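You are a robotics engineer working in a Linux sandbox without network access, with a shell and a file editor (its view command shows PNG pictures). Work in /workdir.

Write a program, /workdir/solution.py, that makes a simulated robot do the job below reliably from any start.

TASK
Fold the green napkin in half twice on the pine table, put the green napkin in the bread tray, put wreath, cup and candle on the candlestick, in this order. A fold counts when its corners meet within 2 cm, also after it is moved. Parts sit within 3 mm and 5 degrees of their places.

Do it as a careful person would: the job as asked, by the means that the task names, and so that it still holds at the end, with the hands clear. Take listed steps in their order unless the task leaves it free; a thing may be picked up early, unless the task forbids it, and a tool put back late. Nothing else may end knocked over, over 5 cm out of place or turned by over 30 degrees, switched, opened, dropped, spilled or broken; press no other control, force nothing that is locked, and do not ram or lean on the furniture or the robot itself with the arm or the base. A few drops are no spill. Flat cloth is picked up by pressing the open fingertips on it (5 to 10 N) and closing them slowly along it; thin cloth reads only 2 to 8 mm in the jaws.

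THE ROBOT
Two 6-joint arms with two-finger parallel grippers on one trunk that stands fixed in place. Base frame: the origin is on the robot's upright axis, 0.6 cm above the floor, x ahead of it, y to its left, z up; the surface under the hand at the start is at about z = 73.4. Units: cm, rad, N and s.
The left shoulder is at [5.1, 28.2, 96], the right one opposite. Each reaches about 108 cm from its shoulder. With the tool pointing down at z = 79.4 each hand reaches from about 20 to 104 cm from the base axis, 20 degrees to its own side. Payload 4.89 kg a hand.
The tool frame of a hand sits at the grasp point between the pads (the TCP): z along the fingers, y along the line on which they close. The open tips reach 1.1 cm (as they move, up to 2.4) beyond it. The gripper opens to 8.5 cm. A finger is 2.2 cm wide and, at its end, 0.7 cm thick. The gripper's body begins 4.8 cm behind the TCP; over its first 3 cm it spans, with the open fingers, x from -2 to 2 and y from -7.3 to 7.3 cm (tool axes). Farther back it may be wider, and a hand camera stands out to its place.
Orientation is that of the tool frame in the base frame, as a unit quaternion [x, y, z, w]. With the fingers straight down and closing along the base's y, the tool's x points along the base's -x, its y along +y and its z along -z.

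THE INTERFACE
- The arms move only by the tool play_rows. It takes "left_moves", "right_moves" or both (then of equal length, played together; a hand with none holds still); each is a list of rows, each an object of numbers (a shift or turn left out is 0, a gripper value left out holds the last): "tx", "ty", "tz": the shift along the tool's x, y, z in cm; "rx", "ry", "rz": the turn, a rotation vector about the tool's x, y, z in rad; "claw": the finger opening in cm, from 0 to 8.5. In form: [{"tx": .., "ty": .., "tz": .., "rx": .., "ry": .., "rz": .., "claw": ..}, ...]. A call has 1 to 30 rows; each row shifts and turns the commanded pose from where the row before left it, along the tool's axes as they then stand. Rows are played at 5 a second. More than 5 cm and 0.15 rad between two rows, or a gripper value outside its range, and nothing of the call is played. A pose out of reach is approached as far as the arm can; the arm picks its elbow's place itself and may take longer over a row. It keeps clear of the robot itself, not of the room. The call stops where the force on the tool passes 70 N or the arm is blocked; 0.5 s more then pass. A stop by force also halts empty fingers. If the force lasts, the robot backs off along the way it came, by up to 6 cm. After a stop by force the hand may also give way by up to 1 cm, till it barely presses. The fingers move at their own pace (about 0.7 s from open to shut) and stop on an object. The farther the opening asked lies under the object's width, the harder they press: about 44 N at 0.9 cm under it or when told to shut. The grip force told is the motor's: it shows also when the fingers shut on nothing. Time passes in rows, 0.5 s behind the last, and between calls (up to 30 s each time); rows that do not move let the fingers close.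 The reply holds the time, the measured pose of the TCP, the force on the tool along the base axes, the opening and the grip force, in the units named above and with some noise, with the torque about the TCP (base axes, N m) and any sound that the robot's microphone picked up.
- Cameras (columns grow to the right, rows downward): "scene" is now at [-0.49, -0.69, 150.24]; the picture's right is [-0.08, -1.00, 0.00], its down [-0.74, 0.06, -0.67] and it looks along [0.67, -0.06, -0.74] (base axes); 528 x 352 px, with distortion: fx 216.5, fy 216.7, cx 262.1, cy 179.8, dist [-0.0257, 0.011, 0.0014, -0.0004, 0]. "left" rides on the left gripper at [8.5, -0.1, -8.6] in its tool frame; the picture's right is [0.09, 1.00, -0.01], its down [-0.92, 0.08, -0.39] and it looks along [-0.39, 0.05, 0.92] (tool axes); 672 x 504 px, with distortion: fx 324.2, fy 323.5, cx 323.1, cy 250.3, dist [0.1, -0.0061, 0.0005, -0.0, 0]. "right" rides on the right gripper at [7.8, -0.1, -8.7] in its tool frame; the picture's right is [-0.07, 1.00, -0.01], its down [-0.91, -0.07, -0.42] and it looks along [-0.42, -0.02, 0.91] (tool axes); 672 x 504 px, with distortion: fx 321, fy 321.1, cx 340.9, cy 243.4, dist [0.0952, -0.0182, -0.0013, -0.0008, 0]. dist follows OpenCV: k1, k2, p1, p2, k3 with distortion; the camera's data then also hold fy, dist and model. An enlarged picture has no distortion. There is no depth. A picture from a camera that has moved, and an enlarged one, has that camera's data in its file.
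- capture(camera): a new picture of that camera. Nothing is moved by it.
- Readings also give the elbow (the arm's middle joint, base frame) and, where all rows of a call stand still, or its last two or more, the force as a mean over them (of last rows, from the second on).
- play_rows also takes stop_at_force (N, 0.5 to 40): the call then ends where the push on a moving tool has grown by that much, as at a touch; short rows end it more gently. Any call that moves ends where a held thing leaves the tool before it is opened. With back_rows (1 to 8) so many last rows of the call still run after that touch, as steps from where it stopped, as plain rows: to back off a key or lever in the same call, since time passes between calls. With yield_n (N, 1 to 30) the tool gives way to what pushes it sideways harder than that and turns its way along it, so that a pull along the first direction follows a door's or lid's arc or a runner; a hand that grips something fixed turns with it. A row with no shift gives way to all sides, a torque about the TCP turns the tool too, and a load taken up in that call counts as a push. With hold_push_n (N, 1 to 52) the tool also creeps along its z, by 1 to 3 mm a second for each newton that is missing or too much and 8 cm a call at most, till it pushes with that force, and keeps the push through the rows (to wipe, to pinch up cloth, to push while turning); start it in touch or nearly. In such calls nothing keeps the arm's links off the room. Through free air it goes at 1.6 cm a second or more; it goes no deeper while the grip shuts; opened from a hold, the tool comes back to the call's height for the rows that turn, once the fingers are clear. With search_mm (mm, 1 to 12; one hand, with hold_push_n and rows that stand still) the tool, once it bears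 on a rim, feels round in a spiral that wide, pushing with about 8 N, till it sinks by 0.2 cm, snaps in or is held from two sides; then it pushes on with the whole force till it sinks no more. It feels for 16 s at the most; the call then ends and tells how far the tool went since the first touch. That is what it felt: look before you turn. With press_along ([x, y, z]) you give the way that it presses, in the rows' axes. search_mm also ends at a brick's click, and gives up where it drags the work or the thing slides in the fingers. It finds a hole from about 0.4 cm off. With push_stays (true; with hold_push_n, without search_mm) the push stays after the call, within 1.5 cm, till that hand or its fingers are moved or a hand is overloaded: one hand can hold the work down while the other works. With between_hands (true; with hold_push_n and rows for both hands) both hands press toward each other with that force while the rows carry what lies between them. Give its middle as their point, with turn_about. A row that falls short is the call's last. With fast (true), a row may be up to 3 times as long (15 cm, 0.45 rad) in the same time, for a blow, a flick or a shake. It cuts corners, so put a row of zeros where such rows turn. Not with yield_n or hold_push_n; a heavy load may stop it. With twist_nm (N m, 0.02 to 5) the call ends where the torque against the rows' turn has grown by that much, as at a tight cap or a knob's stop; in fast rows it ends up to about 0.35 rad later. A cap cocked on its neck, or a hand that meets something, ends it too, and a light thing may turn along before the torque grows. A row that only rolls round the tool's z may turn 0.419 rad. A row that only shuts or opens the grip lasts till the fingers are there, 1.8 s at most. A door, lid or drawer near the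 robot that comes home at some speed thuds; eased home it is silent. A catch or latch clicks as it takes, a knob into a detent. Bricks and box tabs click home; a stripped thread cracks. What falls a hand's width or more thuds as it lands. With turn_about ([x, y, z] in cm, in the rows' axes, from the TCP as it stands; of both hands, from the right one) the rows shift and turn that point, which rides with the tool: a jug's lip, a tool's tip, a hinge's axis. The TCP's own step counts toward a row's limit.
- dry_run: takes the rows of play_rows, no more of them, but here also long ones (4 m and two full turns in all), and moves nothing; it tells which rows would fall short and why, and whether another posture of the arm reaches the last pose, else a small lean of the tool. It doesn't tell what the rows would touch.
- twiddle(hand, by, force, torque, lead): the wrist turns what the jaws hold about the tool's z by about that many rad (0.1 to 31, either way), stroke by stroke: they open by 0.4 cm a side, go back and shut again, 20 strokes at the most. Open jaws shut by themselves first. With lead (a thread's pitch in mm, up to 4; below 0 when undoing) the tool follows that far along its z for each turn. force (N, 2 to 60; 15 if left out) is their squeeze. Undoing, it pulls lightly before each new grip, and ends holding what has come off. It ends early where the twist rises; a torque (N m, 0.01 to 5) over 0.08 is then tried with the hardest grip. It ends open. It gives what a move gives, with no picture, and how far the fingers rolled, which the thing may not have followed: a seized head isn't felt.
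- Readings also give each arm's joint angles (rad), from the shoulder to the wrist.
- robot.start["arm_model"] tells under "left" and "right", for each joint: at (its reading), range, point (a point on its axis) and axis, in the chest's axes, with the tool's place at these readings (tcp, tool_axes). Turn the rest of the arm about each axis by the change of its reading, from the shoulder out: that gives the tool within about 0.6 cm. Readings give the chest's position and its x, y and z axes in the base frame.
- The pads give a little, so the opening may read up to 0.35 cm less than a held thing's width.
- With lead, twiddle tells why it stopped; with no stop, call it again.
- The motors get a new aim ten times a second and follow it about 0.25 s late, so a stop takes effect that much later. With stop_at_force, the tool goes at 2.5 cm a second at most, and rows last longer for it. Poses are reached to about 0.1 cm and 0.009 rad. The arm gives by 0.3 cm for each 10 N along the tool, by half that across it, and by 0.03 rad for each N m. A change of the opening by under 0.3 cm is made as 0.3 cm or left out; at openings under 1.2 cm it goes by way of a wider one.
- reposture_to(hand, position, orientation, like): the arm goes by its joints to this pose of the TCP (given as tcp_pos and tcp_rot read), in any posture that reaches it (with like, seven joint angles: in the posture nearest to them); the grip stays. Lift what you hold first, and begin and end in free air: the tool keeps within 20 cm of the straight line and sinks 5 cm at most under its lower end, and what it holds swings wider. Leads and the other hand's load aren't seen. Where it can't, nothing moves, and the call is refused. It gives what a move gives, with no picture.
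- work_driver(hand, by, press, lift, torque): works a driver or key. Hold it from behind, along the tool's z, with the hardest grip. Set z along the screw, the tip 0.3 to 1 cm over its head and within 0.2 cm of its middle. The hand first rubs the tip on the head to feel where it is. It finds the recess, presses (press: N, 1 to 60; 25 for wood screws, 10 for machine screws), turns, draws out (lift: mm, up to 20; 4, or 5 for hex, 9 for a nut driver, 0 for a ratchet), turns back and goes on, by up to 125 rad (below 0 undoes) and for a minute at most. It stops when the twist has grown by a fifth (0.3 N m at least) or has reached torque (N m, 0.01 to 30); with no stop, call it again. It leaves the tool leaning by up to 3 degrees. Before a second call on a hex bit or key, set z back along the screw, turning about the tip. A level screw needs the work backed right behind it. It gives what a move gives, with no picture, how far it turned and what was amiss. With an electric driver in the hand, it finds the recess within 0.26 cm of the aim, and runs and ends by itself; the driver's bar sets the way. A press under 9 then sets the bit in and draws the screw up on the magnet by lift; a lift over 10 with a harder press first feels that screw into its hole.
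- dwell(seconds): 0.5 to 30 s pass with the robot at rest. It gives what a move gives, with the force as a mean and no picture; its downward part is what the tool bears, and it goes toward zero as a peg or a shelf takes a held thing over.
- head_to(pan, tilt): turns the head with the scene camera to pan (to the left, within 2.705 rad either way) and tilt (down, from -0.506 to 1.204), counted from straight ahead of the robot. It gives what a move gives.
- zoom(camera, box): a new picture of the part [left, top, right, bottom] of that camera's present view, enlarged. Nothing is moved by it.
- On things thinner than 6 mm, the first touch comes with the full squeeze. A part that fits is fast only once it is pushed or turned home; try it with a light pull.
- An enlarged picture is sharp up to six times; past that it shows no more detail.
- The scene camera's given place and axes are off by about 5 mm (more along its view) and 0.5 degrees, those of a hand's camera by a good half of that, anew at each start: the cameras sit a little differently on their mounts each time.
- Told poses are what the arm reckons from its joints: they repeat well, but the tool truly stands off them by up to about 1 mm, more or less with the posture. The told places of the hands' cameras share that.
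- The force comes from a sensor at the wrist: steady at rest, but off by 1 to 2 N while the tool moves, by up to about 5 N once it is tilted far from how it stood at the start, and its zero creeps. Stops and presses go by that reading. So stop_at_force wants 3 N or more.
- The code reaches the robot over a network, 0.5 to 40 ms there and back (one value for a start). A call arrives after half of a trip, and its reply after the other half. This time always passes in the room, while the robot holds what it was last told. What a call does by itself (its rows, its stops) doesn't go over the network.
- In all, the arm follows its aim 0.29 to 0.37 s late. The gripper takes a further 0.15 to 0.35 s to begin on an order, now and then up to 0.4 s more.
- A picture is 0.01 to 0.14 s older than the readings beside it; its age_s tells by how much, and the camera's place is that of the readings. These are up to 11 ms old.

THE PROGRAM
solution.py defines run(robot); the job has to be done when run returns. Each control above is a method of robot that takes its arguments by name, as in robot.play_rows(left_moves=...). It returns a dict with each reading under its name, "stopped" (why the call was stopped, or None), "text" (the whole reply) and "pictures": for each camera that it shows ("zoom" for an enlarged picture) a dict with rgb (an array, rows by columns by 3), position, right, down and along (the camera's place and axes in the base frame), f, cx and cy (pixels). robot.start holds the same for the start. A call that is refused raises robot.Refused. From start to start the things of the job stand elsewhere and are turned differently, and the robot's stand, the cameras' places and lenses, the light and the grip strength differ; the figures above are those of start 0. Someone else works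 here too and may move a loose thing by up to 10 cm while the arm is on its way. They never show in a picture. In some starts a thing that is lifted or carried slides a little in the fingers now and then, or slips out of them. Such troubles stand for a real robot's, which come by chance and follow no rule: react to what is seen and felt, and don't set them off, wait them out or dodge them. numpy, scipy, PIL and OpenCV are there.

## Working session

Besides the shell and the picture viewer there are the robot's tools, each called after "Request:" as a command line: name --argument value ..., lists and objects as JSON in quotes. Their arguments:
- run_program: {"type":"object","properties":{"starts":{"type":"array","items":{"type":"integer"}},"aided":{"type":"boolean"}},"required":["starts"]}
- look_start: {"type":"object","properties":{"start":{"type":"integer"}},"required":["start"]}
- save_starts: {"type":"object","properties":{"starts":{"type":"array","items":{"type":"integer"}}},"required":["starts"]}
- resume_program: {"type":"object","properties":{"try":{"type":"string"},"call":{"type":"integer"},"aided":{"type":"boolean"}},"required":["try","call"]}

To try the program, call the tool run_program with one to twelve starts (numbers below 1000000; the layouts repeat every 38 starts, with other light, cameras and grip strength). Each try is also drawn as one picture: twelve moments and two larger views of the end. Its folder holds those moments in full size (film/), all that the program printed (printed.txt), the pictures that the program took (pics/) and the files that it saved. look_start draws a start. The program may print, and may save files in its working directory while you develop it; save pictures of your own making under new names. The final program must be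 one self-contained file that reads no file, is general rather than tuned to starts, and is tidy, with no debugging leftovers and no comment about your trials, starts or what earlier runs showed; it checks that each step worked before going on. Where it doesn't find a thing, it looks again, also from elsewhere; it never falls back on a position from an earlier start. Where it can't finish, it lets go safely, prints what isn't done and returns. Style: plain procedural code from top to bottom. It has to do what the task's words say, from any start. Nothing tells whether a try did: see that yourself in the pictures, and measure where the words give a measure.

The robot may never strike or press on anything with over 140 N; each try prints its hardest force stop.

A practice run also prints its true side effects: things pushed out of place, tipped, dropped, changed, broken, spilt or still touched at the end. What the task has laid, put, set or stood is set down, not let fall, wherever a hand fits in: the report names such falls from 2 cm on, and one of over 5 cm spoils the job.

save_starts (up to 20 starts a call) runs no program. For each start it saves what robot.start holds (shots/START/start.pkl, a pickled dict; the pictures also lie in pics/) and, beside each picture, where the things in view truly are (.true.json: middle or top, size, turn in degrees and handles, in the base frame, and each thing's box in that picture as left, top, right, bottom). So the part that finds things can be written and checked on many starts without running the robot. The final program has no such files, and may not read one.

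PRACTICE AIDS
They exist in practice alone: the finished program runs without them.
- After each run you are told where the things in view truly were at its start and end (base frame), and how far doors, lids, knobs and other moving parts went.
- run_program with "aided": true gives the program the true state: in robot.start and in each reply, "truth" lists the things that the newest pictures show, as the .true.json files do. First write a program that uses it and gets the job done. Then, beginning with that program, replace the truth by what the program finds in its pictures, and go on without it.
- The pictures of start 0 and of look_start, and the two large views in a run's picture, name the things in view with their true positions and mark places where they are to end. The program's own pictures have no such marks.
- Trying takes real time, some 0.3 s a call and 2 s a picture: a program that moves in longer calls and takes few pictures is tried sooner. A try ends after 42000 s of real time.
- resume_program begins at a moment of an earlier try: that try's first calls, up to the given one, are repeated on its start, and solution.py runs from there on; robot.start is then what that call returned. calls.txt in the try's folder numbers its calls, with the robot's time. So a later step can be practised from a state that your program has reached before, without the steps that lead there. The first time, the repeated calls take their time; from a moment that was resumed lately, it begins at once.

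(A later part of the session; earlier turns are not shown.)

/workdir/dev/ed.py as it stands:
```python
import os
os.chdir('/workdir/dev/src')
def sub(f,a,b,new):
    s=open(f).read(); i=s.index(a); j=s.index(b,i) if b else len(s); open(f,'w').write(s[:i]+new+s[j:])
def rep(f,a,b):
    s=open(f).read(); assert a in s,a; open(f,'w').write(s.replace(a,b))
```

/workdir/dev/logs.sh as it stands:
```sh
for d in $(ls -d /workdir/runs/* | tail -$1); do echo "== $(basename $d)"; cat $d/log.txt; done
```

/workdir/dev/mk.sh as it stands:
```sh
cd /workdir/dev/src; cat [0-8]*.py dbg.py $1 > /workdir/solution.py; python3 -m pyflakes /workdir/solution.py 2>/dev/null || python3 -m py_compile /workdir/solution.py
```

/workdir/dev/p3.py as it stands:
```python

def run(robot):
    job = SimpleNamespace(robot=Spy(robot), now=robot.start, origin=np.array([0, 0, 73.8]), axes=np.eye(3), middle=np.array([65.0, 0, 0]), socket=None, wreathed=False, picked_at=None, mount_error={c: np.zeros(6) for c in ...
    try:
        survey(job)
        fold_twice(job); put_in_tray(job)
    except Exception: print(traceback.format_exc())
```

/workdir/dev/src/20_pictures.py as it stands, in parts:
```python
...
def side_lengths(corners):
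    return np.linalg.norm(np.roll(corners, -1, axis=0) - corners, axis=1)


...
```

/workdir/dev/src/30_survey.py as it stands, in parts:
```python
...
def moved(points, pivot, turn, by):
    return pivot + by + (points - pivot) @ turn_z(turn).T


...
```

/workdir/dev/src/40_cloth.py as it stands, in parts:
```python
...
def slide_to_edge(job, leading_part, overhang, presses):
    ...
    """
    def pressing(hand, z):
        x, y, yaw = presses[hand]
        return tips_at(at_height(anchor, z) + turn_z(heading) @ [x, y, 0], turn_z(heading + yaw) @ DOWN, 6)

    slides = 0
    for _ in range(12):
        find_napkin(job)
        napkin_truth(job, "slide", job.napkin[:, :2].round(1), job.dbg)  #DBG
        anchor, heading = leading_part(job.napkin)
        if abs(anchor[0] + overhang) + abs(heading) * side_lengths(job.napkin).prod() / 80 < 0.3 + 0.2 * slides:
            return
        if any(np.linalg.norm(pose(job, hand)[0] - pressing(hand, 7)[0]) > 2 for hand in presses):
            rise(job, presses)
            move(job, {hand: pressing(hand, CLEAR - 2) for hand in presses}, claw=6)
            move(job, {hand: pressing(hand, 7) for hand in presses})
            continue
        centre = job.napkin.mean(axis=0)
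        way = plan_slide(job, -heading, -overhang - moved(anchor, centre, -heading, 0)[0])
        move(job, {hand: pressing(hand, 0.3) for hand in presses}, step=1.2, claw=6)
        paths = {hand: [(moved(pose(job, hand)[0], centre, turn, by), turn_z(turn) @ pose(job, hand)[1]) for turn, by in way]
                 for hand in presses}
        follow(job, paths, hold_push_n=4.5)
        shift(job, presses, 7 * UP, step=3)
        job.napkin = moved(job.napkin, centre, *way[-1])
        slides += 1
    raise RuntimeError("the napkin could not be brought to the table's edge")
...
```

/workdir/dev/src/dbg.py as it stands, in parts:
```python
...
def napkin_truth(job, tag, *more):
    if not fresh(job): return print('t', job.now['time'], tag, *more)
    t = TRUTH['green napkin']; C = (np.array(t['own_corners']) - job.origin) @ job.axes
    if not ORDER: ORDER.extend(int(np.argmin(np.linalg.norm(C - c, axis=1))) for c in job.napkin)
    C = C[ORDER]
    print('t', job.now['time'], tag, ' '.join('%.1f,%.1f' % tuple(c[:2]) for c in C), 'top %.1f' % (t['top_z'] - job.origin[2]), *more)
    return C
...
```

```bash
cd /workdir/dev; sh logs.sh 3 | cut -c1-260
```

```text
== 025_start10
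calib 766 0.03
t 24.4 slide 7.8,19.7 8.0,-20.2 48.0,-20.0 47.8,20.0 top 0.0 [[7.9, 19.7], [8.1, -20.2], [48.1, -20.0], [47.8, 20.0]] [114, 102, 102, 109]
t 33.9 slide 7.8,19.7 8.0,-20.2 48.0,-20.0 47.8,20.0 top 0.0 [[7.9, 19.7], [8.1, -20.2], [48.1, -20.0], [47.8, 20.0]] [86, 38, 33, 39]
  plan -0.01 -9.97 [0.0, -1.0] [0.0, -1.0] 5.81
t 40.5 slide -1.6,19.1 -1.7,-20.9 38.3,-20.9 38.3,19.1 top 0.0 [[-1.6, 19.1], [-1.7, -20.9], [38.3, -20.9], [38.3, 19.0]] [0, 31, 35, 33]
  plan 0.0 -0.35 [0.0, 0.0] [0.0, 0.0] 1.83
t 45.7 slide -1.9,19.1 -1.8,-20.9 38.1,-20.8 38.0,19.2 top 0.0 [[-2.0, 19.1], [-1.9, -20.9], [38.2, -20.7], [38.0, 19.2]] [0, 32, 36, 33]
  plan -0.0 -0.1 [0.0, 0.0] [0.0, 0.0] 2.26
t 50.6 slide -1.9,19.1 -2.0,-20.9 38.0,-20.9 38.0,19.1 top 0.0 [[-2.0, 19.1], [-2.0, -20.9], [38.0, -20.9], [37.9, 19.1]] [0, 32, 36, 34]
  grip left 17.07 2.01 0.0 -0.7
  grip right -18.94 2.02 0.0 -0.7
t 61.7 closed -1.5,18.6 -1.4,-20.1 37.3,-21.0 37.3,19.1 top 2.7 0.15 0.15
t 64.6 lifted -0.6,18.5 -0.7,-20.1 29.1,-21.1 29.2,18.9 top 18.3 [[29.2, -21.1], [29.2, 18.9]] [29, 57, 73, 52]
t 72.1 laid 31.5,18.6 31.5,-20.4 32.8,-21.1 33.2,18.9 top 3.0 [[27.1, 17.1], [27.0, -19.2]]
t 80.2 FOLD 32.7,18.7,0.2 32.6,-20.4,0.0 32.8,-21.1,0.0 33.2,18.9,0.0 | pairs 0.6 0.7 max 40.00 top 1.0 [39.98, 19.85, 39.94, 19.92]
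t 80.2 slide 32.7,18.7 32.6,-20.4 32.8,-21.1 33.2,18.9 top 1.0 [[33.2, 18.9], [13.3, 19.1], [12.9, -20.9], [32.8, -21.1]] [87, 114, 89, 112]
t 86.1 slide 32.7,18.7 32.6,-20.4 32.8,-21.1 33.2,18.9 top 1.0 [[33.2, 18.9], [13.3, 19.1], [13.0, -20.9], [32.8, -21.1]] [74, 55, 60, 60]
  plan 1.58 -5.05 [8.33, 2.0] [0.0, -0.5] 15.91
t 96.0 slide -1.7,8.0 37.4,7.9 38.1,8.0 -1.8,8.5 top 0.9 [[-1.9, 8.5], [-2.1, -11.5], [37.9, -11.9], [38.1, 8.0]] [0, 47, 38, 36]
  plan 0.01 0.01 [0.0, 0.0] [0.0, 0.0] 0.0
t 100.9 slide -1.7,7.9 37.4,8.0 38.0,8.2 -1.9,8.4 top 0.9 [[-1.9, 8.4], [-2.1, -11.6], [38.0, -11.8], [38.0, 8.1]] [0, 49, 38, 37]
  plan 0.01 -0.01 [0.0, 0.0] [0.0, 0.0] 0.0
t 105.8 slide -1.7,7.8 37.3,8.1 38.0,8.3 -1.9,8.3 top 0.9 [[-2.0, 8.3], [-2.0, -11.7], [38.1, -11.7], [37.9, 8.2]] [0, 50, 37, 37]
  plan 0.0 -0.03 [0.0, 0.0] [0.0, 0.0] 0.0
t 110.7 slide -1.7,7.8 37.3,8.1 38.0,8.3 -1.9,8.3 top 0.9 [[-2.0, 8.3], [-2.0, -11.7], [38.1, -11.7], [37.9, 8.2]] [0, 50, 37, 37]
  plan 0.0 -0.03 [0.0, 0.0] [0.0, 0.0] 0.0
t 115.6 slide -1.7,7.8 37.3,8.1 38.0,8.3 -1.9,8.3 top 0.9 [[-1.9, 8.3], [-2.0, -11.7], [38.1, -11.7], [38.0, 8.2]] [0, 50, 37, 37]
  plan 0.0 -0.05 [0.0, 0.0] [0.0, 0.0] 0.0
t 120.6 slide -1.8,7.8 37.3,8.1 38.0,8.3 -1.9,8.3 top 0.9 [[-2.0, 8.3], [-2.0, -11.8], [38.0, -11.7], [38.0, 8.3]] [0, 50, 37, 36]
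  plan 0.0 -0.04 [0.0, 0.0] [0.0, 0.0] 0.0
t 125.5 slide -1.8,7.8 37.3,8.2 38.0,8.3 -1.9,8.3 top 0.9 [[-2.0, 8.2], [-2.0, -11.7], [38.1, -11.7], [37.9, 8.3]] [0, 50, 37, 37]
  plan -0.0 -0.03 [0.0, 0.0] [0.0, 0.0] 0.0
t 130.4 slide -1.8,7.8 37.3,8.2 38.0,8.3 -1.9,8.3 top 0.9 [[-2.0, 8.3], [-2.0, -11.7], [38.1, -11.7], [37.9, 8.3]] [0, 49, 37, 38]
  plan -0.0 -0.01 [0.0, 0.0] [0.0, 0.0] 0.0
t 135.3 slide -1.8,7.8 37.3,8.2 38.0,8.3 -1.9,8.3 top 0.9 [[-2.0, 8.3], [-2.0, -11.7], [38.1, -11.6], [37.9, 8.3]] [0, 50, 38, 37]
  grip left 5.77 1.96 -0.15 -0.7
  grip right -7.43 1.97 -0.15 -0.7
t 148.1 closed -0.9,7.9 36.5,9.6 37.3,9.8 -0.8,7.9 top 2.3 0.15 0.15
t 150.9 lifted -0.6,7.8 27.9,9.4 28.5,9.6 -0.6,7.9 top 18.0 [[29.4, -10.3], [28.5, 9.6]] [13, 81, 97, 73]
t 158.5 laid 30.8,9.3 31.3,9.5 31.7,9.8 30.7,9.3 top 2.8 [[26.5, 7.0], [27.1, -6.2]]
t 166.8 FOLD 31.3,9.3,0.1 31.2,9.5,0.0 31.7,9.8,0.0 31.0,9.4,0.1 | pairs 0.3 0.6 max 0.81 top 2.4 [20.17, 19.99, 19.9, 19.31]
  t 166.8 tray seen off [0.21, -0.15] [29.17, 29.67]
t 166.8 slide 31.3,9.3 31.2,9.5 31.7,9.8 31.0,9.4 top 2.4 [[31.6, 9.8], [12.4, 8.9], [12.9, -11.2], [32.8, -10.1]] [93, 103, 80, 111]
t 173.5 slide 31.3,9.3 31.2,9.5 31.7,9.8 31.0,9.4 top 2.4 [[31.6, 9.8], [12.0, 8.9], [13.0, -11.4], [32.9, -10.0]] [96, 81, 44, 78]
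  plan 2.3 -11.37 [0.0, 0.0] [0.0, 0.0] 0.0
t 187.1 slide -2.3,-0.5 -2.5,-0.7 -3.0,-0.6 -2.2,-0.8 top 2.6 [[-2.9, -0.6], [10.9, -15.3], [25.3, -1.5], [11.5, 13.2]] [44, 30, 54, 82]
  plan 0.02 -0.05 [0.0, 0.0] [0.0, 0.0] 0.0
t 192.0 slide -2.4,-0.8 -2.5,-0.9 -3.0,-0.8 -2.3,-1.1 top 2.6 [[-3.0, -0.9], [11.1, -15.3], [25.3, -1.4], [11.3, 13.2]] [46, 31, 55, 82]
  plan 0.01 -0.02 [0.0, 0.0] [0.0, 0.0] 0.0
t 196.9 slide -2.4,-0.8 -2.5,-0.9 -3.1,-0.8 -2.3,-1.1 top 2.6 [[-3.0, -0.9], [11.1, -15.3], [25.3, -1.3], [11.2, 13.2]] [46, 32, 55, 81]
  plan 0.0 -0.01 [0.0, 0.0] [0.0, 0.0] 0.0
t 201.8 slide -2.4,-0.9 -2.5,-1.0 -3.0,-0.9 -2.3,-1.2 top 2.6 [[-3.0, -0.9], [11.2, -15.3], [25.3, -1.2], [11.1, 13.2]] [46, 32, 55, 81]
  plan 0.0 -0.02 [0.0, 0.0] [0.0, 0.0] 0.0
t 206.7 slide -2.4,-0.9 -2.5,-1.0 -3.0,-0.9 -2.3,-1.2 top 2.6 [[-3.0, -1.0], [11.2, -15.3], [25.3, -1.2], [11.1, 13.2]] [46, 34, 55, 81]
  plan 0.0 -0.01 [0.0, 0.0] [0.0, 0.0] 0.0
t 211.6 slide -2.4,-0.9 -2.5,-1.0 -3.0,-0.9 -2.3,-1.2 top 2.6 [[-3.0, -0.9], [11.2, -15.3], [25.3, -1.2], [11.1, 13.2]] [44, 33, 55, 80]
  plan 0.0 0.01 [0.0, 0.0] [0.0, 0.0] 0.0
t 216.5 slide -2.4,-0.9 -2.5,-1.0 -3.0,-0.9 -2.3,-1.2 top 2.6 [[-3.0, -1.0], [11.2, -15.3], [25.3, -1.2], [11.1, 13.2]] [46, 31, 55, 80]
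  plan 0.0 0.0 [0.0, 0.0] [0.0, 0.0] 0.0
t 221.4 slide -2.4,-0.9 -2.5,-1.0 -3.0,-0.9 -2.3,-1.2 top 2.6 [[-3.0, -1.0], [11.2, -15.3], [25.3, -1.2], [11.1, 13.2]] [46, 32, 55, 80]
  plan 0.0 -0.01 [0.0, 0.0] [0.0, 0.0] 0.0
t 226.3 slide -2.4,-0.9 -2.5,-1.0 -3.0,-0.9 -2.3,-1.2 top 2.6 [[-3.0, -1.0], [11.2, -15.3], [25.3, -1.2], [11.1, 13.2]] [46, 33, 55, 80]
  plan 0.0 0.0 [0.0, 0.0] [0.0, 0.0] 0.0
t 231.3 slide -2.4,-0.9 -2.5,-1.0 -3.0,-0.9 -2.3,-1.2 top 2.6 [[-3.0, -1.0], [11.2, -15.3], [25.3, -1.2], [11.1, 13.2]] [46, 32, 55, 80]
  plan 0.0 0.01 [0.0, 0.0] [0.0, 0.0] 0.0
Traceback (most recent call last):
  File "solution.py", line 1152, in run
    fold_twice(job); put_in_tray(job)
                     ~~~~~~~~~~~^^^^^
  File "solution.py", line 736, in put_in_tray
    slide_to_edge(job, near_corner, 3, {"right": (9.5, 0, np.pi / 2)})
    ~~~~~~~~~~~~~^^^^^^^^^^^^^^^^^^^^^^^^^^^^^^^^^^^^^^^^^^^^^^^^^^^^^
  File "solution.py", line 637, in slide_to_edge
    raise RuntimeError("the napkin could not be brought to the table's edge")
RuntimeError: the napkin could not be brought to the table's edge

== 025_start19
calib 778 0.03
t 25.2 slide 2.7,8.3 5.5,-31.6 45.4,-28.8 42.6,11.1 top 0.1 [[2.7, 8.2], [5.5, -31.6], [45.3, -28.8], [42.6, 11.0]] [111, 96, 110, 102]
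t 35.0 slide 2.7,8.3 5.5,-31.6 45.4,-28.8 42.6,11.1 top 0.1 [[2.7, 8.2], [5.4, -31.6], [45.3, -28.8], [42.6, 11.0]] [78, 46, 26, 41]
  plan -0.07 -6.02 [0.0, 0.0] [0.0, 0.0] 0.09
t 40.9 slide -1.6,9.7 -1.7,-30.3 38.2,-30.4 38.3,9.6 top 0.1 [[-1.6, 9.6], [-1.8, -30.3], [38.2, -30.4], [38.3, 9.6]] [0, 41, 29, 37]
  plan 0.0 -0.28 [0.0, 0.0] [0.0, 0.0] 0.0
t 45.7 slide -1.7,9.7 -2.0,-30.3 37.9,-30.5 38.2,9.5 top 0.1 [[-1.8, 9.7], [-2.1, -30.3], [37.9, -30.5], [38.2, 9.4]] [0, 41, 29, 38]
  plan 0.01 -0.07 [0.0, 0.0] [0.0, 0.0] 0.0
t 50.6 slide -1.8,9.7 -2.0,-30.3 37.9,-30.5 38.1,9.5 top 0.1 [[-1.8, 9.6], [-2.1, -30.4], [37.8, -30.6], [38.1, 9.4]] [0, 40, 29, 38]
  plan 0.01 -0.01 [0.0, 0.0] [0.0, 0.0] 0.0
t 55.4 slide -1.9,9.6 -2.0,-30.4 37.9,-30.5 38.0,9.5 top 0.1 [[-1.9, 9.5], [-2.1, -30.4], [37.8, -30.5], [38.0, 9.4]] [0, 41, 29, 38]
  plan 0.0 0.01 [0.0, 0.0] [0.0, 0.0] 0.0
t 60.3 slide -1.9,9.6 -2.0,-30.4 37.9,-30.5 38.0,9.5 top 0.1 [[-1.9, 9.5], [-2.1, -30.4], [37.8, -30.5], [38.0, 9.4]] [0, 41, 29, 38]
  plan 0.0 0.02 [0.0, 0.0] [0.0, 0.0] 0.0
t 65.2 slide -1.9,9.6 -2.0,-30.4 37.9,-30.5 38.0,9.5 top 0.1 [[-1.9, 9.5], [-2.1, -30.4], [37.8, -30.5], [38.0, 9.4]] [0, 41, 29, 38]
  plan 0.0 0.03 [0.0, 0.0] [0.0, 0.0] 0.0
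t 70.0 slide -1.9,9.6 -2.0,-30.4 37.9,-30.5 38.0,9.5 top 0.1 [[-1.9, 9.5], [-2.1, -30.4], [37.9, -30.5], [38.0, 9.4]] [0, 41, 29, 38]
  plan 0.0 0.02 [0.0, 0.0] [0.0, 0.0] 0.0
t 74.9 slide -1.9,9.6 -2.0,-30.4 37.9,-30.5 38.0,9.5 top 0.1 [[-1.9, 9.5], [-2.1, -30.4], [37.9, -30.5], [38.0, 9.4]] [0, 40, 29, 38]
  plan 0.0 0.01 [0.0, 0.0] [0.0, 0.0] 0.0
t 79.8 slide -1.9,9.6 -2.0,-30.4 37.9,-30.5 38.0,9.5 top 0.1 [[-1.9, 9.5], [-2.1, -30.4], [37.9, -30.5], [38.0, 9.4]] [0, 40, 29, 38]
  plan 0.0 0.01 [0.0, 0.0] [0.0, 0.0] 0.0
t 84.6 slide -1.9,9.6 -2.0,-30.4 37.9,-30.5 38.0,9.5 top 0.1 [[-1.9, 9.5], [-2.1, -30.4], [37.9, -30.5], [38.0, 9.4]] [0, 40, 29, 38]
  plan 0.0 0.01 [0.0, 0.0] [0.0, 0.0] 0.0
Traceback (most recent call last):
  File "solution.py", line 1152, in run
    fold_twice(job); put_in_tray(job)
    ~~~~~~~~~~^^^^^
  File "solution.py", line 719, in fold_twice
    slide_to_edge(job, near_hem, 2, {"left": (6.5, 14, -1), "right": (6.5, -14, 1)})
    ~~~~~~~~~~~~~^^^^^^^^^^^^^^^^^^^^^^^^^^^^^^^^^^^^^^^^^^^^^^^^^^^^^^^^^^^^^^^^^^^
  File "solution.py", line 637, in slide_to_edge
    raise RuntimeError("the napkin could not be brought to the table's edge")
RuntimeError: the napkin could not be brought to the table's edge

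== 025_start30
calib 828 0.03
t 25.0 slide 1.3,24.2 1.4,-15.9 41.3,-15.8 41.3,24.1 top -0.0 [[1.3, 24.1], [1.3, -15.8], [41.3, -15.8], [41.3, 24.2]] [93, 103, 104, 114]
t 34.8 slide 1.3,24.2 1.4,-15.9 41.3,-15.8 41.3,24.1 top -0.0 [[1.3, 24.2], [1.3, -15.9], [41.4, -15.9], [41.3, 24.2]] [84, 42, 34, 41]
  plan 0.0 -3.29 [0.0, -0.67] [0.0, -1.0] 0.81
t 39.8 slide -1.6,23.4 -1.4,-16.7 38.7,-16.3 38.3,23.7 top 0.1 [[-1.7, 23.5], [-1.4, -16.6], [38.6, -16.4], [38.3, 23.7]] [0, 35, 36, 37]
  plan -0.01 -0.44 [0.0, -0.33] [0.0, -0.5] 0.23
t 44.8 slide -1.8,23.3 -1.6,-16.6 38.3,-16.5 38.2,23.5 top -0.0 [[-1.9, 23.4], [-1.8, -16.7], [38.3, -16.6], [38.2, 23.5]] [0, 35, 36, 36]
  plan -0.0 -0.19 [0.0, -0.33] [0.0, -0.5] 0.44
t 49.8 slide -1.9,23.1 -1.7,-16.9 38.2,-16.7 38.0,23.3 top -0.0 [[-2.0, 23.2], [-1.9, -16.9], [38.2, -16.8], [38.1, 23.3]] [0, 35, 36, 37]
  plan -0.0 -0.1 [0.0, 0.0] [0.0, 0.0] 0.33
t 54.8 slide -1.9,23.1 -1.8,-16.9 38.1,-16.6 37.9,23.3 top -0.0 [[-2.0, 23.2], [-1.9, -16.9], [38.2, -16.7], [38.0, 23.3]] [0, 36, 36, 37]
  plan -0.0 -0.04 [0.0, 0.0] [0.0, 0.0] 0.45
t 59.8 slide -1.9,23.1 -1.8,-16.8 38.1,-16.7 37.9,23.3 top -0.0 [[-2.0, 23.2], [-1.9, -16.9], [38.1, -16.8], [38.0, 23.3]] [0, 36, 35, 38]
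  plan -0.0 -0.02 [0.0, 0.0] [0.0, 0.0] 0.41
t 64.8 slide -1.9,23.1 -1.8,-16.8 38.1,-16.7 37.9,23.3 top -0.0 [[-2.0, 23.2], [-2.0, -16.9], [38.1, -16.8], [38.0, 23.3]] [0, 36, 35, 38]
  plan -0.0 0.0 [0.0, 0.0] [0.0, 0.0] 0.41
t 69.8 slide -1.9,23.1 -1.8,-16.8 38.1,-16.7 37.9,23.3 top -0.0 [[-2.0, 23.2], [-2.0, -16.8], [38.1, -16.8], [38.0, 23.3]] [0, 36, 35, 38]
  plan -0.0 -0.01 [0.0, 0.0] [0.0, 0.0] 0.43
t 74.8 slide -1.9,23.1 -1.8,-16.8 38.1,-16.7 37.9,23.3 top -0.0 [[-2.0, 23.2], [-2.0, -16.8], [38.1, -16.8], [38.0, 23.3]] [0, 36, 35, 37]
  plan -0.0 -0.01 [0.0, 0.0] [0.0, 0.0] 0.47
t 79.8 slide -1.9,23.1 -1.8,-16.8 38.1,-16.7 37.9,23.3 top -0.0 [[-2.0, 23.2], [-2.0, -16.8], [38.1, -16.8], [38.0, 23.3]] [0, 36, 35, 37]
  plan -0.0 -0.01 [0.0, 0.0] [0.0, 0.0] 0.44
t 84.8 slide -1.9,23.1 -1.8,-16.8 38.1,-16.7 37.9,23.3 top -0.0 [[-2.0, 23.2], [-2.0, -16.8], [38.1, -16.8], [38.0, 23.3]] [0, 35, 35, 39]
  plan -0.0 -0.0 [0.0, 0.0] [0.0, 0.0] 0.45
Traceback (most recent call last):
  File "solution.py", line 1152, in run
    fold_twice(job); put_in_tray(job)
    ~~~~~~~~~~^^^^^
  File "solution.py", line 719, in fold_twice
    slide_to_edge(job, near_hem, 2, {"left": (6.5, 14, -1), "right": (6.5, -14, 1)})
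    ~~~~~~~~~~~~~^^^^^^^^^^^^^^^^^^^^^^^^^^^^^^^^^^^^^^^^^^^^^^^^^^^^^^^^^^^^^^^^^^^
  File "solution.py", line 637, in slide_to_edge
    raise RuntimeError("the napkin could not be brought to the table's edge")
RuntimeError: the napkin could not be brought to the table's edge
```

```bash
cd /workdir/dev && python3 - <<'EOF'
exec(open('/workdir/dev/ed.py').read())
rep('40_cloth.py','''        napkin_truth(job, "slide", job.napkin[:, :2].round(1), job.dbg)  #DBG
''','''        napkin_truth(job, "~slide", job.napkin[:, :2].round(1), job.dbg)  #DBG
''')
rep('40_cloth.py','''        if abs(anchor[0] + overhang) + abs(heading) * side_lengths(job.napkin).prod() / 80 < 0.3 + 0.2 * slides:
''','''        front = job.napkin[job.napkin[:, 0] < anchor[0] + 5, 0]
        if np.abs(front + overhang).max() < 0.3 + 0.15 * slides and abs(heading) < 0.1:
            napkin_truth(job, "at edge", slides)  #DBG
''')
rep('40_cloth.py','-overhang - moved(anchor','-overhang - 0.2 - moved(anchor')
EOF
sh mk.sh ../p3.py; echo 'for d in $(ls -d /workdir/runs/* | tail -$1); do echo "== $(basename $d)"; grep -v "~" $d/log.txt | grep -E "${2:-.}" | cut -c1-200; done' > logs.sh
```

```text
(no output)
```

Request:
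run_program --starts '[30,19,31,13,4,26]' --aided true

```text
start 30: the program ran to its end; ended at 173 s after 197 calls; force stops 0; side effects: none; picture: runs/026_start30/film.png
truly, at the start (base frame, cm): green napkin middle [50.6, 8.1, 73.9], its own corners [[29.1, 26.5, 73.9], [32.3, -13.4, 73.9], [72.1, -10.2, 73.9], [69.0, 29.6, 73.9]], 100% lying open; pine table top [68.4, -43.0, 73.9], turned -176.0 degrees; bread tray top [58.3, -30.7, 74.5], turned -87.0 degrees; brass candlestick middle [77.5, 34.4, 78.7], turned 13.0 degrees; leaf wreath middle [45.8, 35.9, 74.7], turned 101.0 degrees; drip cup middle [60.9, 37.2, 74.7], turned -60.0 degrees; red candle middle [32.0, 34.7, 75.3], turned 91.0 degrees; bread tray middle [58.3, -30.7, 75.2], turned -87.0 degrees; candle rest middle [32.0, 35.1, 74.4], turned -89.0 degrees
truly, at the end (base frame, cm): green napkin middle [57.8, -31.5, 75.1], its own corners [[50.1, -23.4, 76.6], [49.2, -23.7, 76.8], [49.4, -23.8, 76.3], [49.4, -23.9, 76.8]], 24% lying open; pine table top [68.4, -43.0, 73.9], turned -176.0 degrees; bread tray top [58.3, -30.7, 74.5], turned -87.0 degrees; brass candlestick middle [77.5, 34.4, 78.7], turned 13.0 degrees; leaf wreath middle [45.8, 35.9, 74.7], turned 101.0 degrees; drip cup middle [60.9, 37.2, 74.7], turned -60.0 degrees; red candle middle [32.0, 34.7, 75.3], turned 91.0 degrees

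start 19: the program ran to its end; ended at 169 s after 197 calls; force stops 0; side effects: none; picture: runs/026_start19/film.png
truly, at the start (base frame, cm): green napkin middle [71.9, -10.3, 73.3], its own corners [[50.6, 8.3, 73.3], [53.4, -31.6, 73.3], [93.3, -28.8, 73.3], [90.5, 11.1, 73.3]], 100% lying open; pine table top [83.1, -60.3, 73.2], turned -180.0 degrees; bread tray top [64.4, -49.1, 73.9], turned -88.0 degrees; brass candlestick middle [93.3, 25.7, 78.1], turned -135.0 degrees; leaf wreath middle [72.6, 26.0, 74.0], turned -111.0 degrees; drip cup middle [73.5, 15.5, 74.0], turned -85.0 degrees; red candle middle [54.1, 23.1, 74.6], turned 71.0 degrees; candle rest middle [54.8, 24.2, 73.8], turned -60.0 degrees; bread tray middle [64.4, -49.1, 74.6], turned -88.0 degrees
truly, at the end (base frame, cm): green napkin middle [64.7, -49.4, 74.7], its own corners [[57.2, -41.0, 76.0], [56.9, -41.2, 76.0], [56.7, -40.7, 76.0], [56.8, -41.3, 76.1]], 24% lying open; pine table top [83.1, -60.3, 73.2], turned -180.0 degrees; bread tray top [64.4, -49.1, 73.9], turned -88.0 degrees; brass candlestick middle [93.3, 25.7, 78.1], turned -135.0 degrees; leaf wreath middle [72.6, 26.0, 74.0], turned -111.0 degrees; drip cup middle [73.5, 15.5, 74.0], turned -85.0 degrees; red candle middle [54.1, 23.1, 74.6], turned 71.0 degrees; candle rest middle [54.8, 24.2, 73.8], turned -60.0 degrees

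start 31: the program ran to its end; ended at 176 s after 192 calls; force stops 0; side effects: none; picture: runs/026_start31/film.png
truly, at the start (base frame, cm): green napkin middle [62.3, -12.4, 74.9], its own corners [[43.2, 8.4, 74.9], [41.6, -31.6, 74.9], [81.5, -33.2, 74.9], [83.1, 6.8, 74.9]], 100% lying open; pine table top [68.2, -62.2, 74.9], turned 177.0 degrees; bread tray top [52.6, -47.8, 75.5], turned -94.0 degrees; brass candlestick middle [88.2, 3.2, 79.6], turned 4.0 degrees; leaf wreath middle [65.2, 27.2, 75.7], turned 22.0 degrees; drip cup middle [71.9, 14.6, 75.7], turned -99.0 degrees; red candle middle [46.5, 19.8, 76.2], turned -176.0 degrees; candle rest middle [46.5, 20.7, 75.4], turned -138.0 degrees; bread tray middle [52.6, -47.8, 76.1], turned -94.0 degrees
truly, at the end (base frame, cm): green napkin middle [52.6, -47.6, 76.4], its own corners [[45.5, -39.5, 77.0], [44.9, -39.0, 77.1], [44.8, -38.5, 76.9], [45.2, -39.6, 77.1]], 23% lying open; pine table top [68.2, -62.2, 74.9], turned 177.0 degrees; bread tray top [52.6, -47.8, 75.5], turned -94.0 degrees; brass candlestick middle [88.2, 3.2, 79.6], turned 4.0 degrees; leaf wreath middle [65.2, 27.2, 75.7], turned 22.0 degrees; drip cup middle [71.9, 14.6, 75.7], turned -99.0 degrees; red candle middle [46.5, 19.8, 76.2], turned -176.0 degrees

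start 13: the program ran to its end; ended at 184 s after 200 calls; force stops 0; side effects: none; picture: runs/026_start13/film.png
truly, at the start (base frame, cm): green napkin middle [77.2, 5.5, 73.2], its own corners [[55.3, 23.5, 73.2], [59.2, -16.3, 73.2], [99.0, -12.5, 73.2], [95.2, 27.3, 73.2]], 100% lying open; pine table top [85.4, -43.6, 73.2], turned -176.0 degrees; bread tray top [76.9, -29.5, 73.8], turned -85.0 degrees; brass candlestick middle [88.4, 36.5, 77.8], turned 124.0 degrees; leaf wreath middle [64.1, 41.2, 73.9], turned -77.0 degrees; drip cup middle [65.6, 32.6, 73.9], turned -111.0 degrees; red candle middle [49.5, 36.2, 74.5], turned 89.0 degrees; bread tray middle [76.9, -29.5, 74.4], turned -85.0 degrees; candle rest middle [49.5, 36.6, 73.7], turned -91.0 degrees
truly, at the end (base frame, cm): green napkin middle [76.2, -30.4, 74.2], its own corners [[67.9, -21.8, 75.5], [68.5, -22.2, 75.2], [68.0, -21.9, 75.4], [67.8, -21.8, 75.6]], 24% lying open; pine table top [85.4, -43.6, 73.2], turned -176.0 degrees; bread tray top [76.9, -29.5, 73.8], turned -85.0 degrees; brass candlestick middle [88.4, 36.5, 77.8], turned 124.0 degrees; leaf wreath middle [64.1, 41.2, 73.9], turned -77.0 degrees; drip cup middle [65.6, 32.6, 73.9], turned -111.0 degrees; red candle middle [49.5, 36.2, 74.5], turned 89.0 degrees

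start 4: the program ran to its end; ended at 168 s after 171 calls; force stops 0; side effects: none; picture: runs/026_start4/film.png
truly, at the start (base frame, cm): green napkin middle [62.1, -0.1, 73.4], its own corners [[42.8, 20.6, 73.4], [41.4, -19.4, 73.4], [81.4, -20.8, 73.4], [82.8, 19.2, 73.4]], 100% lying open; pine table top [72.6, -49.8, 73.4], turned -178.0 degrees; bread tray top [61.0, -36.7, 74.0], turned -81.0 degrees; brass candlestick middle [83.7, 31.3, 78.3], turned 24.0 degrees; leaf wreath middle [59.7, 28.1, 74.2], turned 120.0 degrees; drip cup middle [70.2, 39.7, 74.2], turned -25.0 degrees; red candle middle [45.4, 30.3, 74.8], turned 101.0 degrees; candle rest middle [45.3, 30.7, 73.9], turned -79.0 degrees; bread tray middle [61.0, -36.7, 74.7], turned -81.0 degrees
truly, at the end (base frame, cm): green napkin middle [61.0, -36.8, 74.8], its own corners [[52.0, -30.5, 76.4], [52.3, -29.7, 76.4], [52.0, -29.4, 76.6], [52.0, -30.1, 76.7]], 24% lying open; pine table top [72.6, -49.8, 73.4], turned -178.0 degrees; bread tray top [61.0, -36.7, 74.0], turned -81.0 degrees; brass candlestick middle [83.7, 31.3, 78.3], turned 24.0 degrees; leaf wreath middle [59.7, 28.1, 74.2], turned 120.0 degrees; drip cup middle [70.2, 39.7, 74.2], turned -25.0 degrees; red candle middle [45.4, 30.3, 74.8], turned 101.0 degrees

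start 26: the program ran to its end; ended at 129 s after 186 calls; force stops 0; side effects: none; picture: runs/026_start26/film.png
truly, at the start (base frame, cm): green napkin middle [72.8, 15.9, 74.0], its own corners [[50.2, 32.9, 74.0], [55.7, -6.7, 74.0], [95.3, -1.2, 74.0], [89.8, 38.4, 74.0]], 100% lying open; pine table top [86.8, -31.8, 74.0], turned -174.0 degrees; bread tray top [72.8, -20.9, 74.6], turned -80.0 degrees; brass candlestick middle [81.7, 47.7, 78.7], turned -17.0 degrees; leaf wreath middle [63.4, 51.7, 74.7], turned -80.0 degrees; drip cup middle [70.6, 43.3, 74.7], turned -86.0 degrees; red candle middle [47.7, 45.7, 75.3], turned 101.0 degrees; candle rest middle [47.7, 46.0, 74.5], turned -79.0 degrees; bread tray middle [72.8, -20.9, 75.3], turned -80.0 degrees
truly, at the end (base frame, cm): green napkin middle [65.1, 16.4, 74.0], its own corners [[48.5, 30.0, 74.5], [86.2, 20.6, 74.2], [86.8, 21.3, 74.0], [47.9, 30.4, 74.0]], 52% lying open; pine table top [86.8, -31.8, 74.0], turned -174.0 degrees; brass candlestick middle [81.7, 47.7, 78.7], turned -17.0 degrees; leaf wreath middle [63.4, 51.7, 74.7], turned -80.0 degrees; drip cup middle [70.6, 43.3, 74.7], turned -86.0 degrees; red candle middle [47.7, 45.7, 75.3], turned 101.0 degrees; candle rest middle [47.7, 46.0, 74.5], turned -79.0 degrees; bread tray middle [72.8, -20.9, 75.3], turned -80.0 degrees
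```

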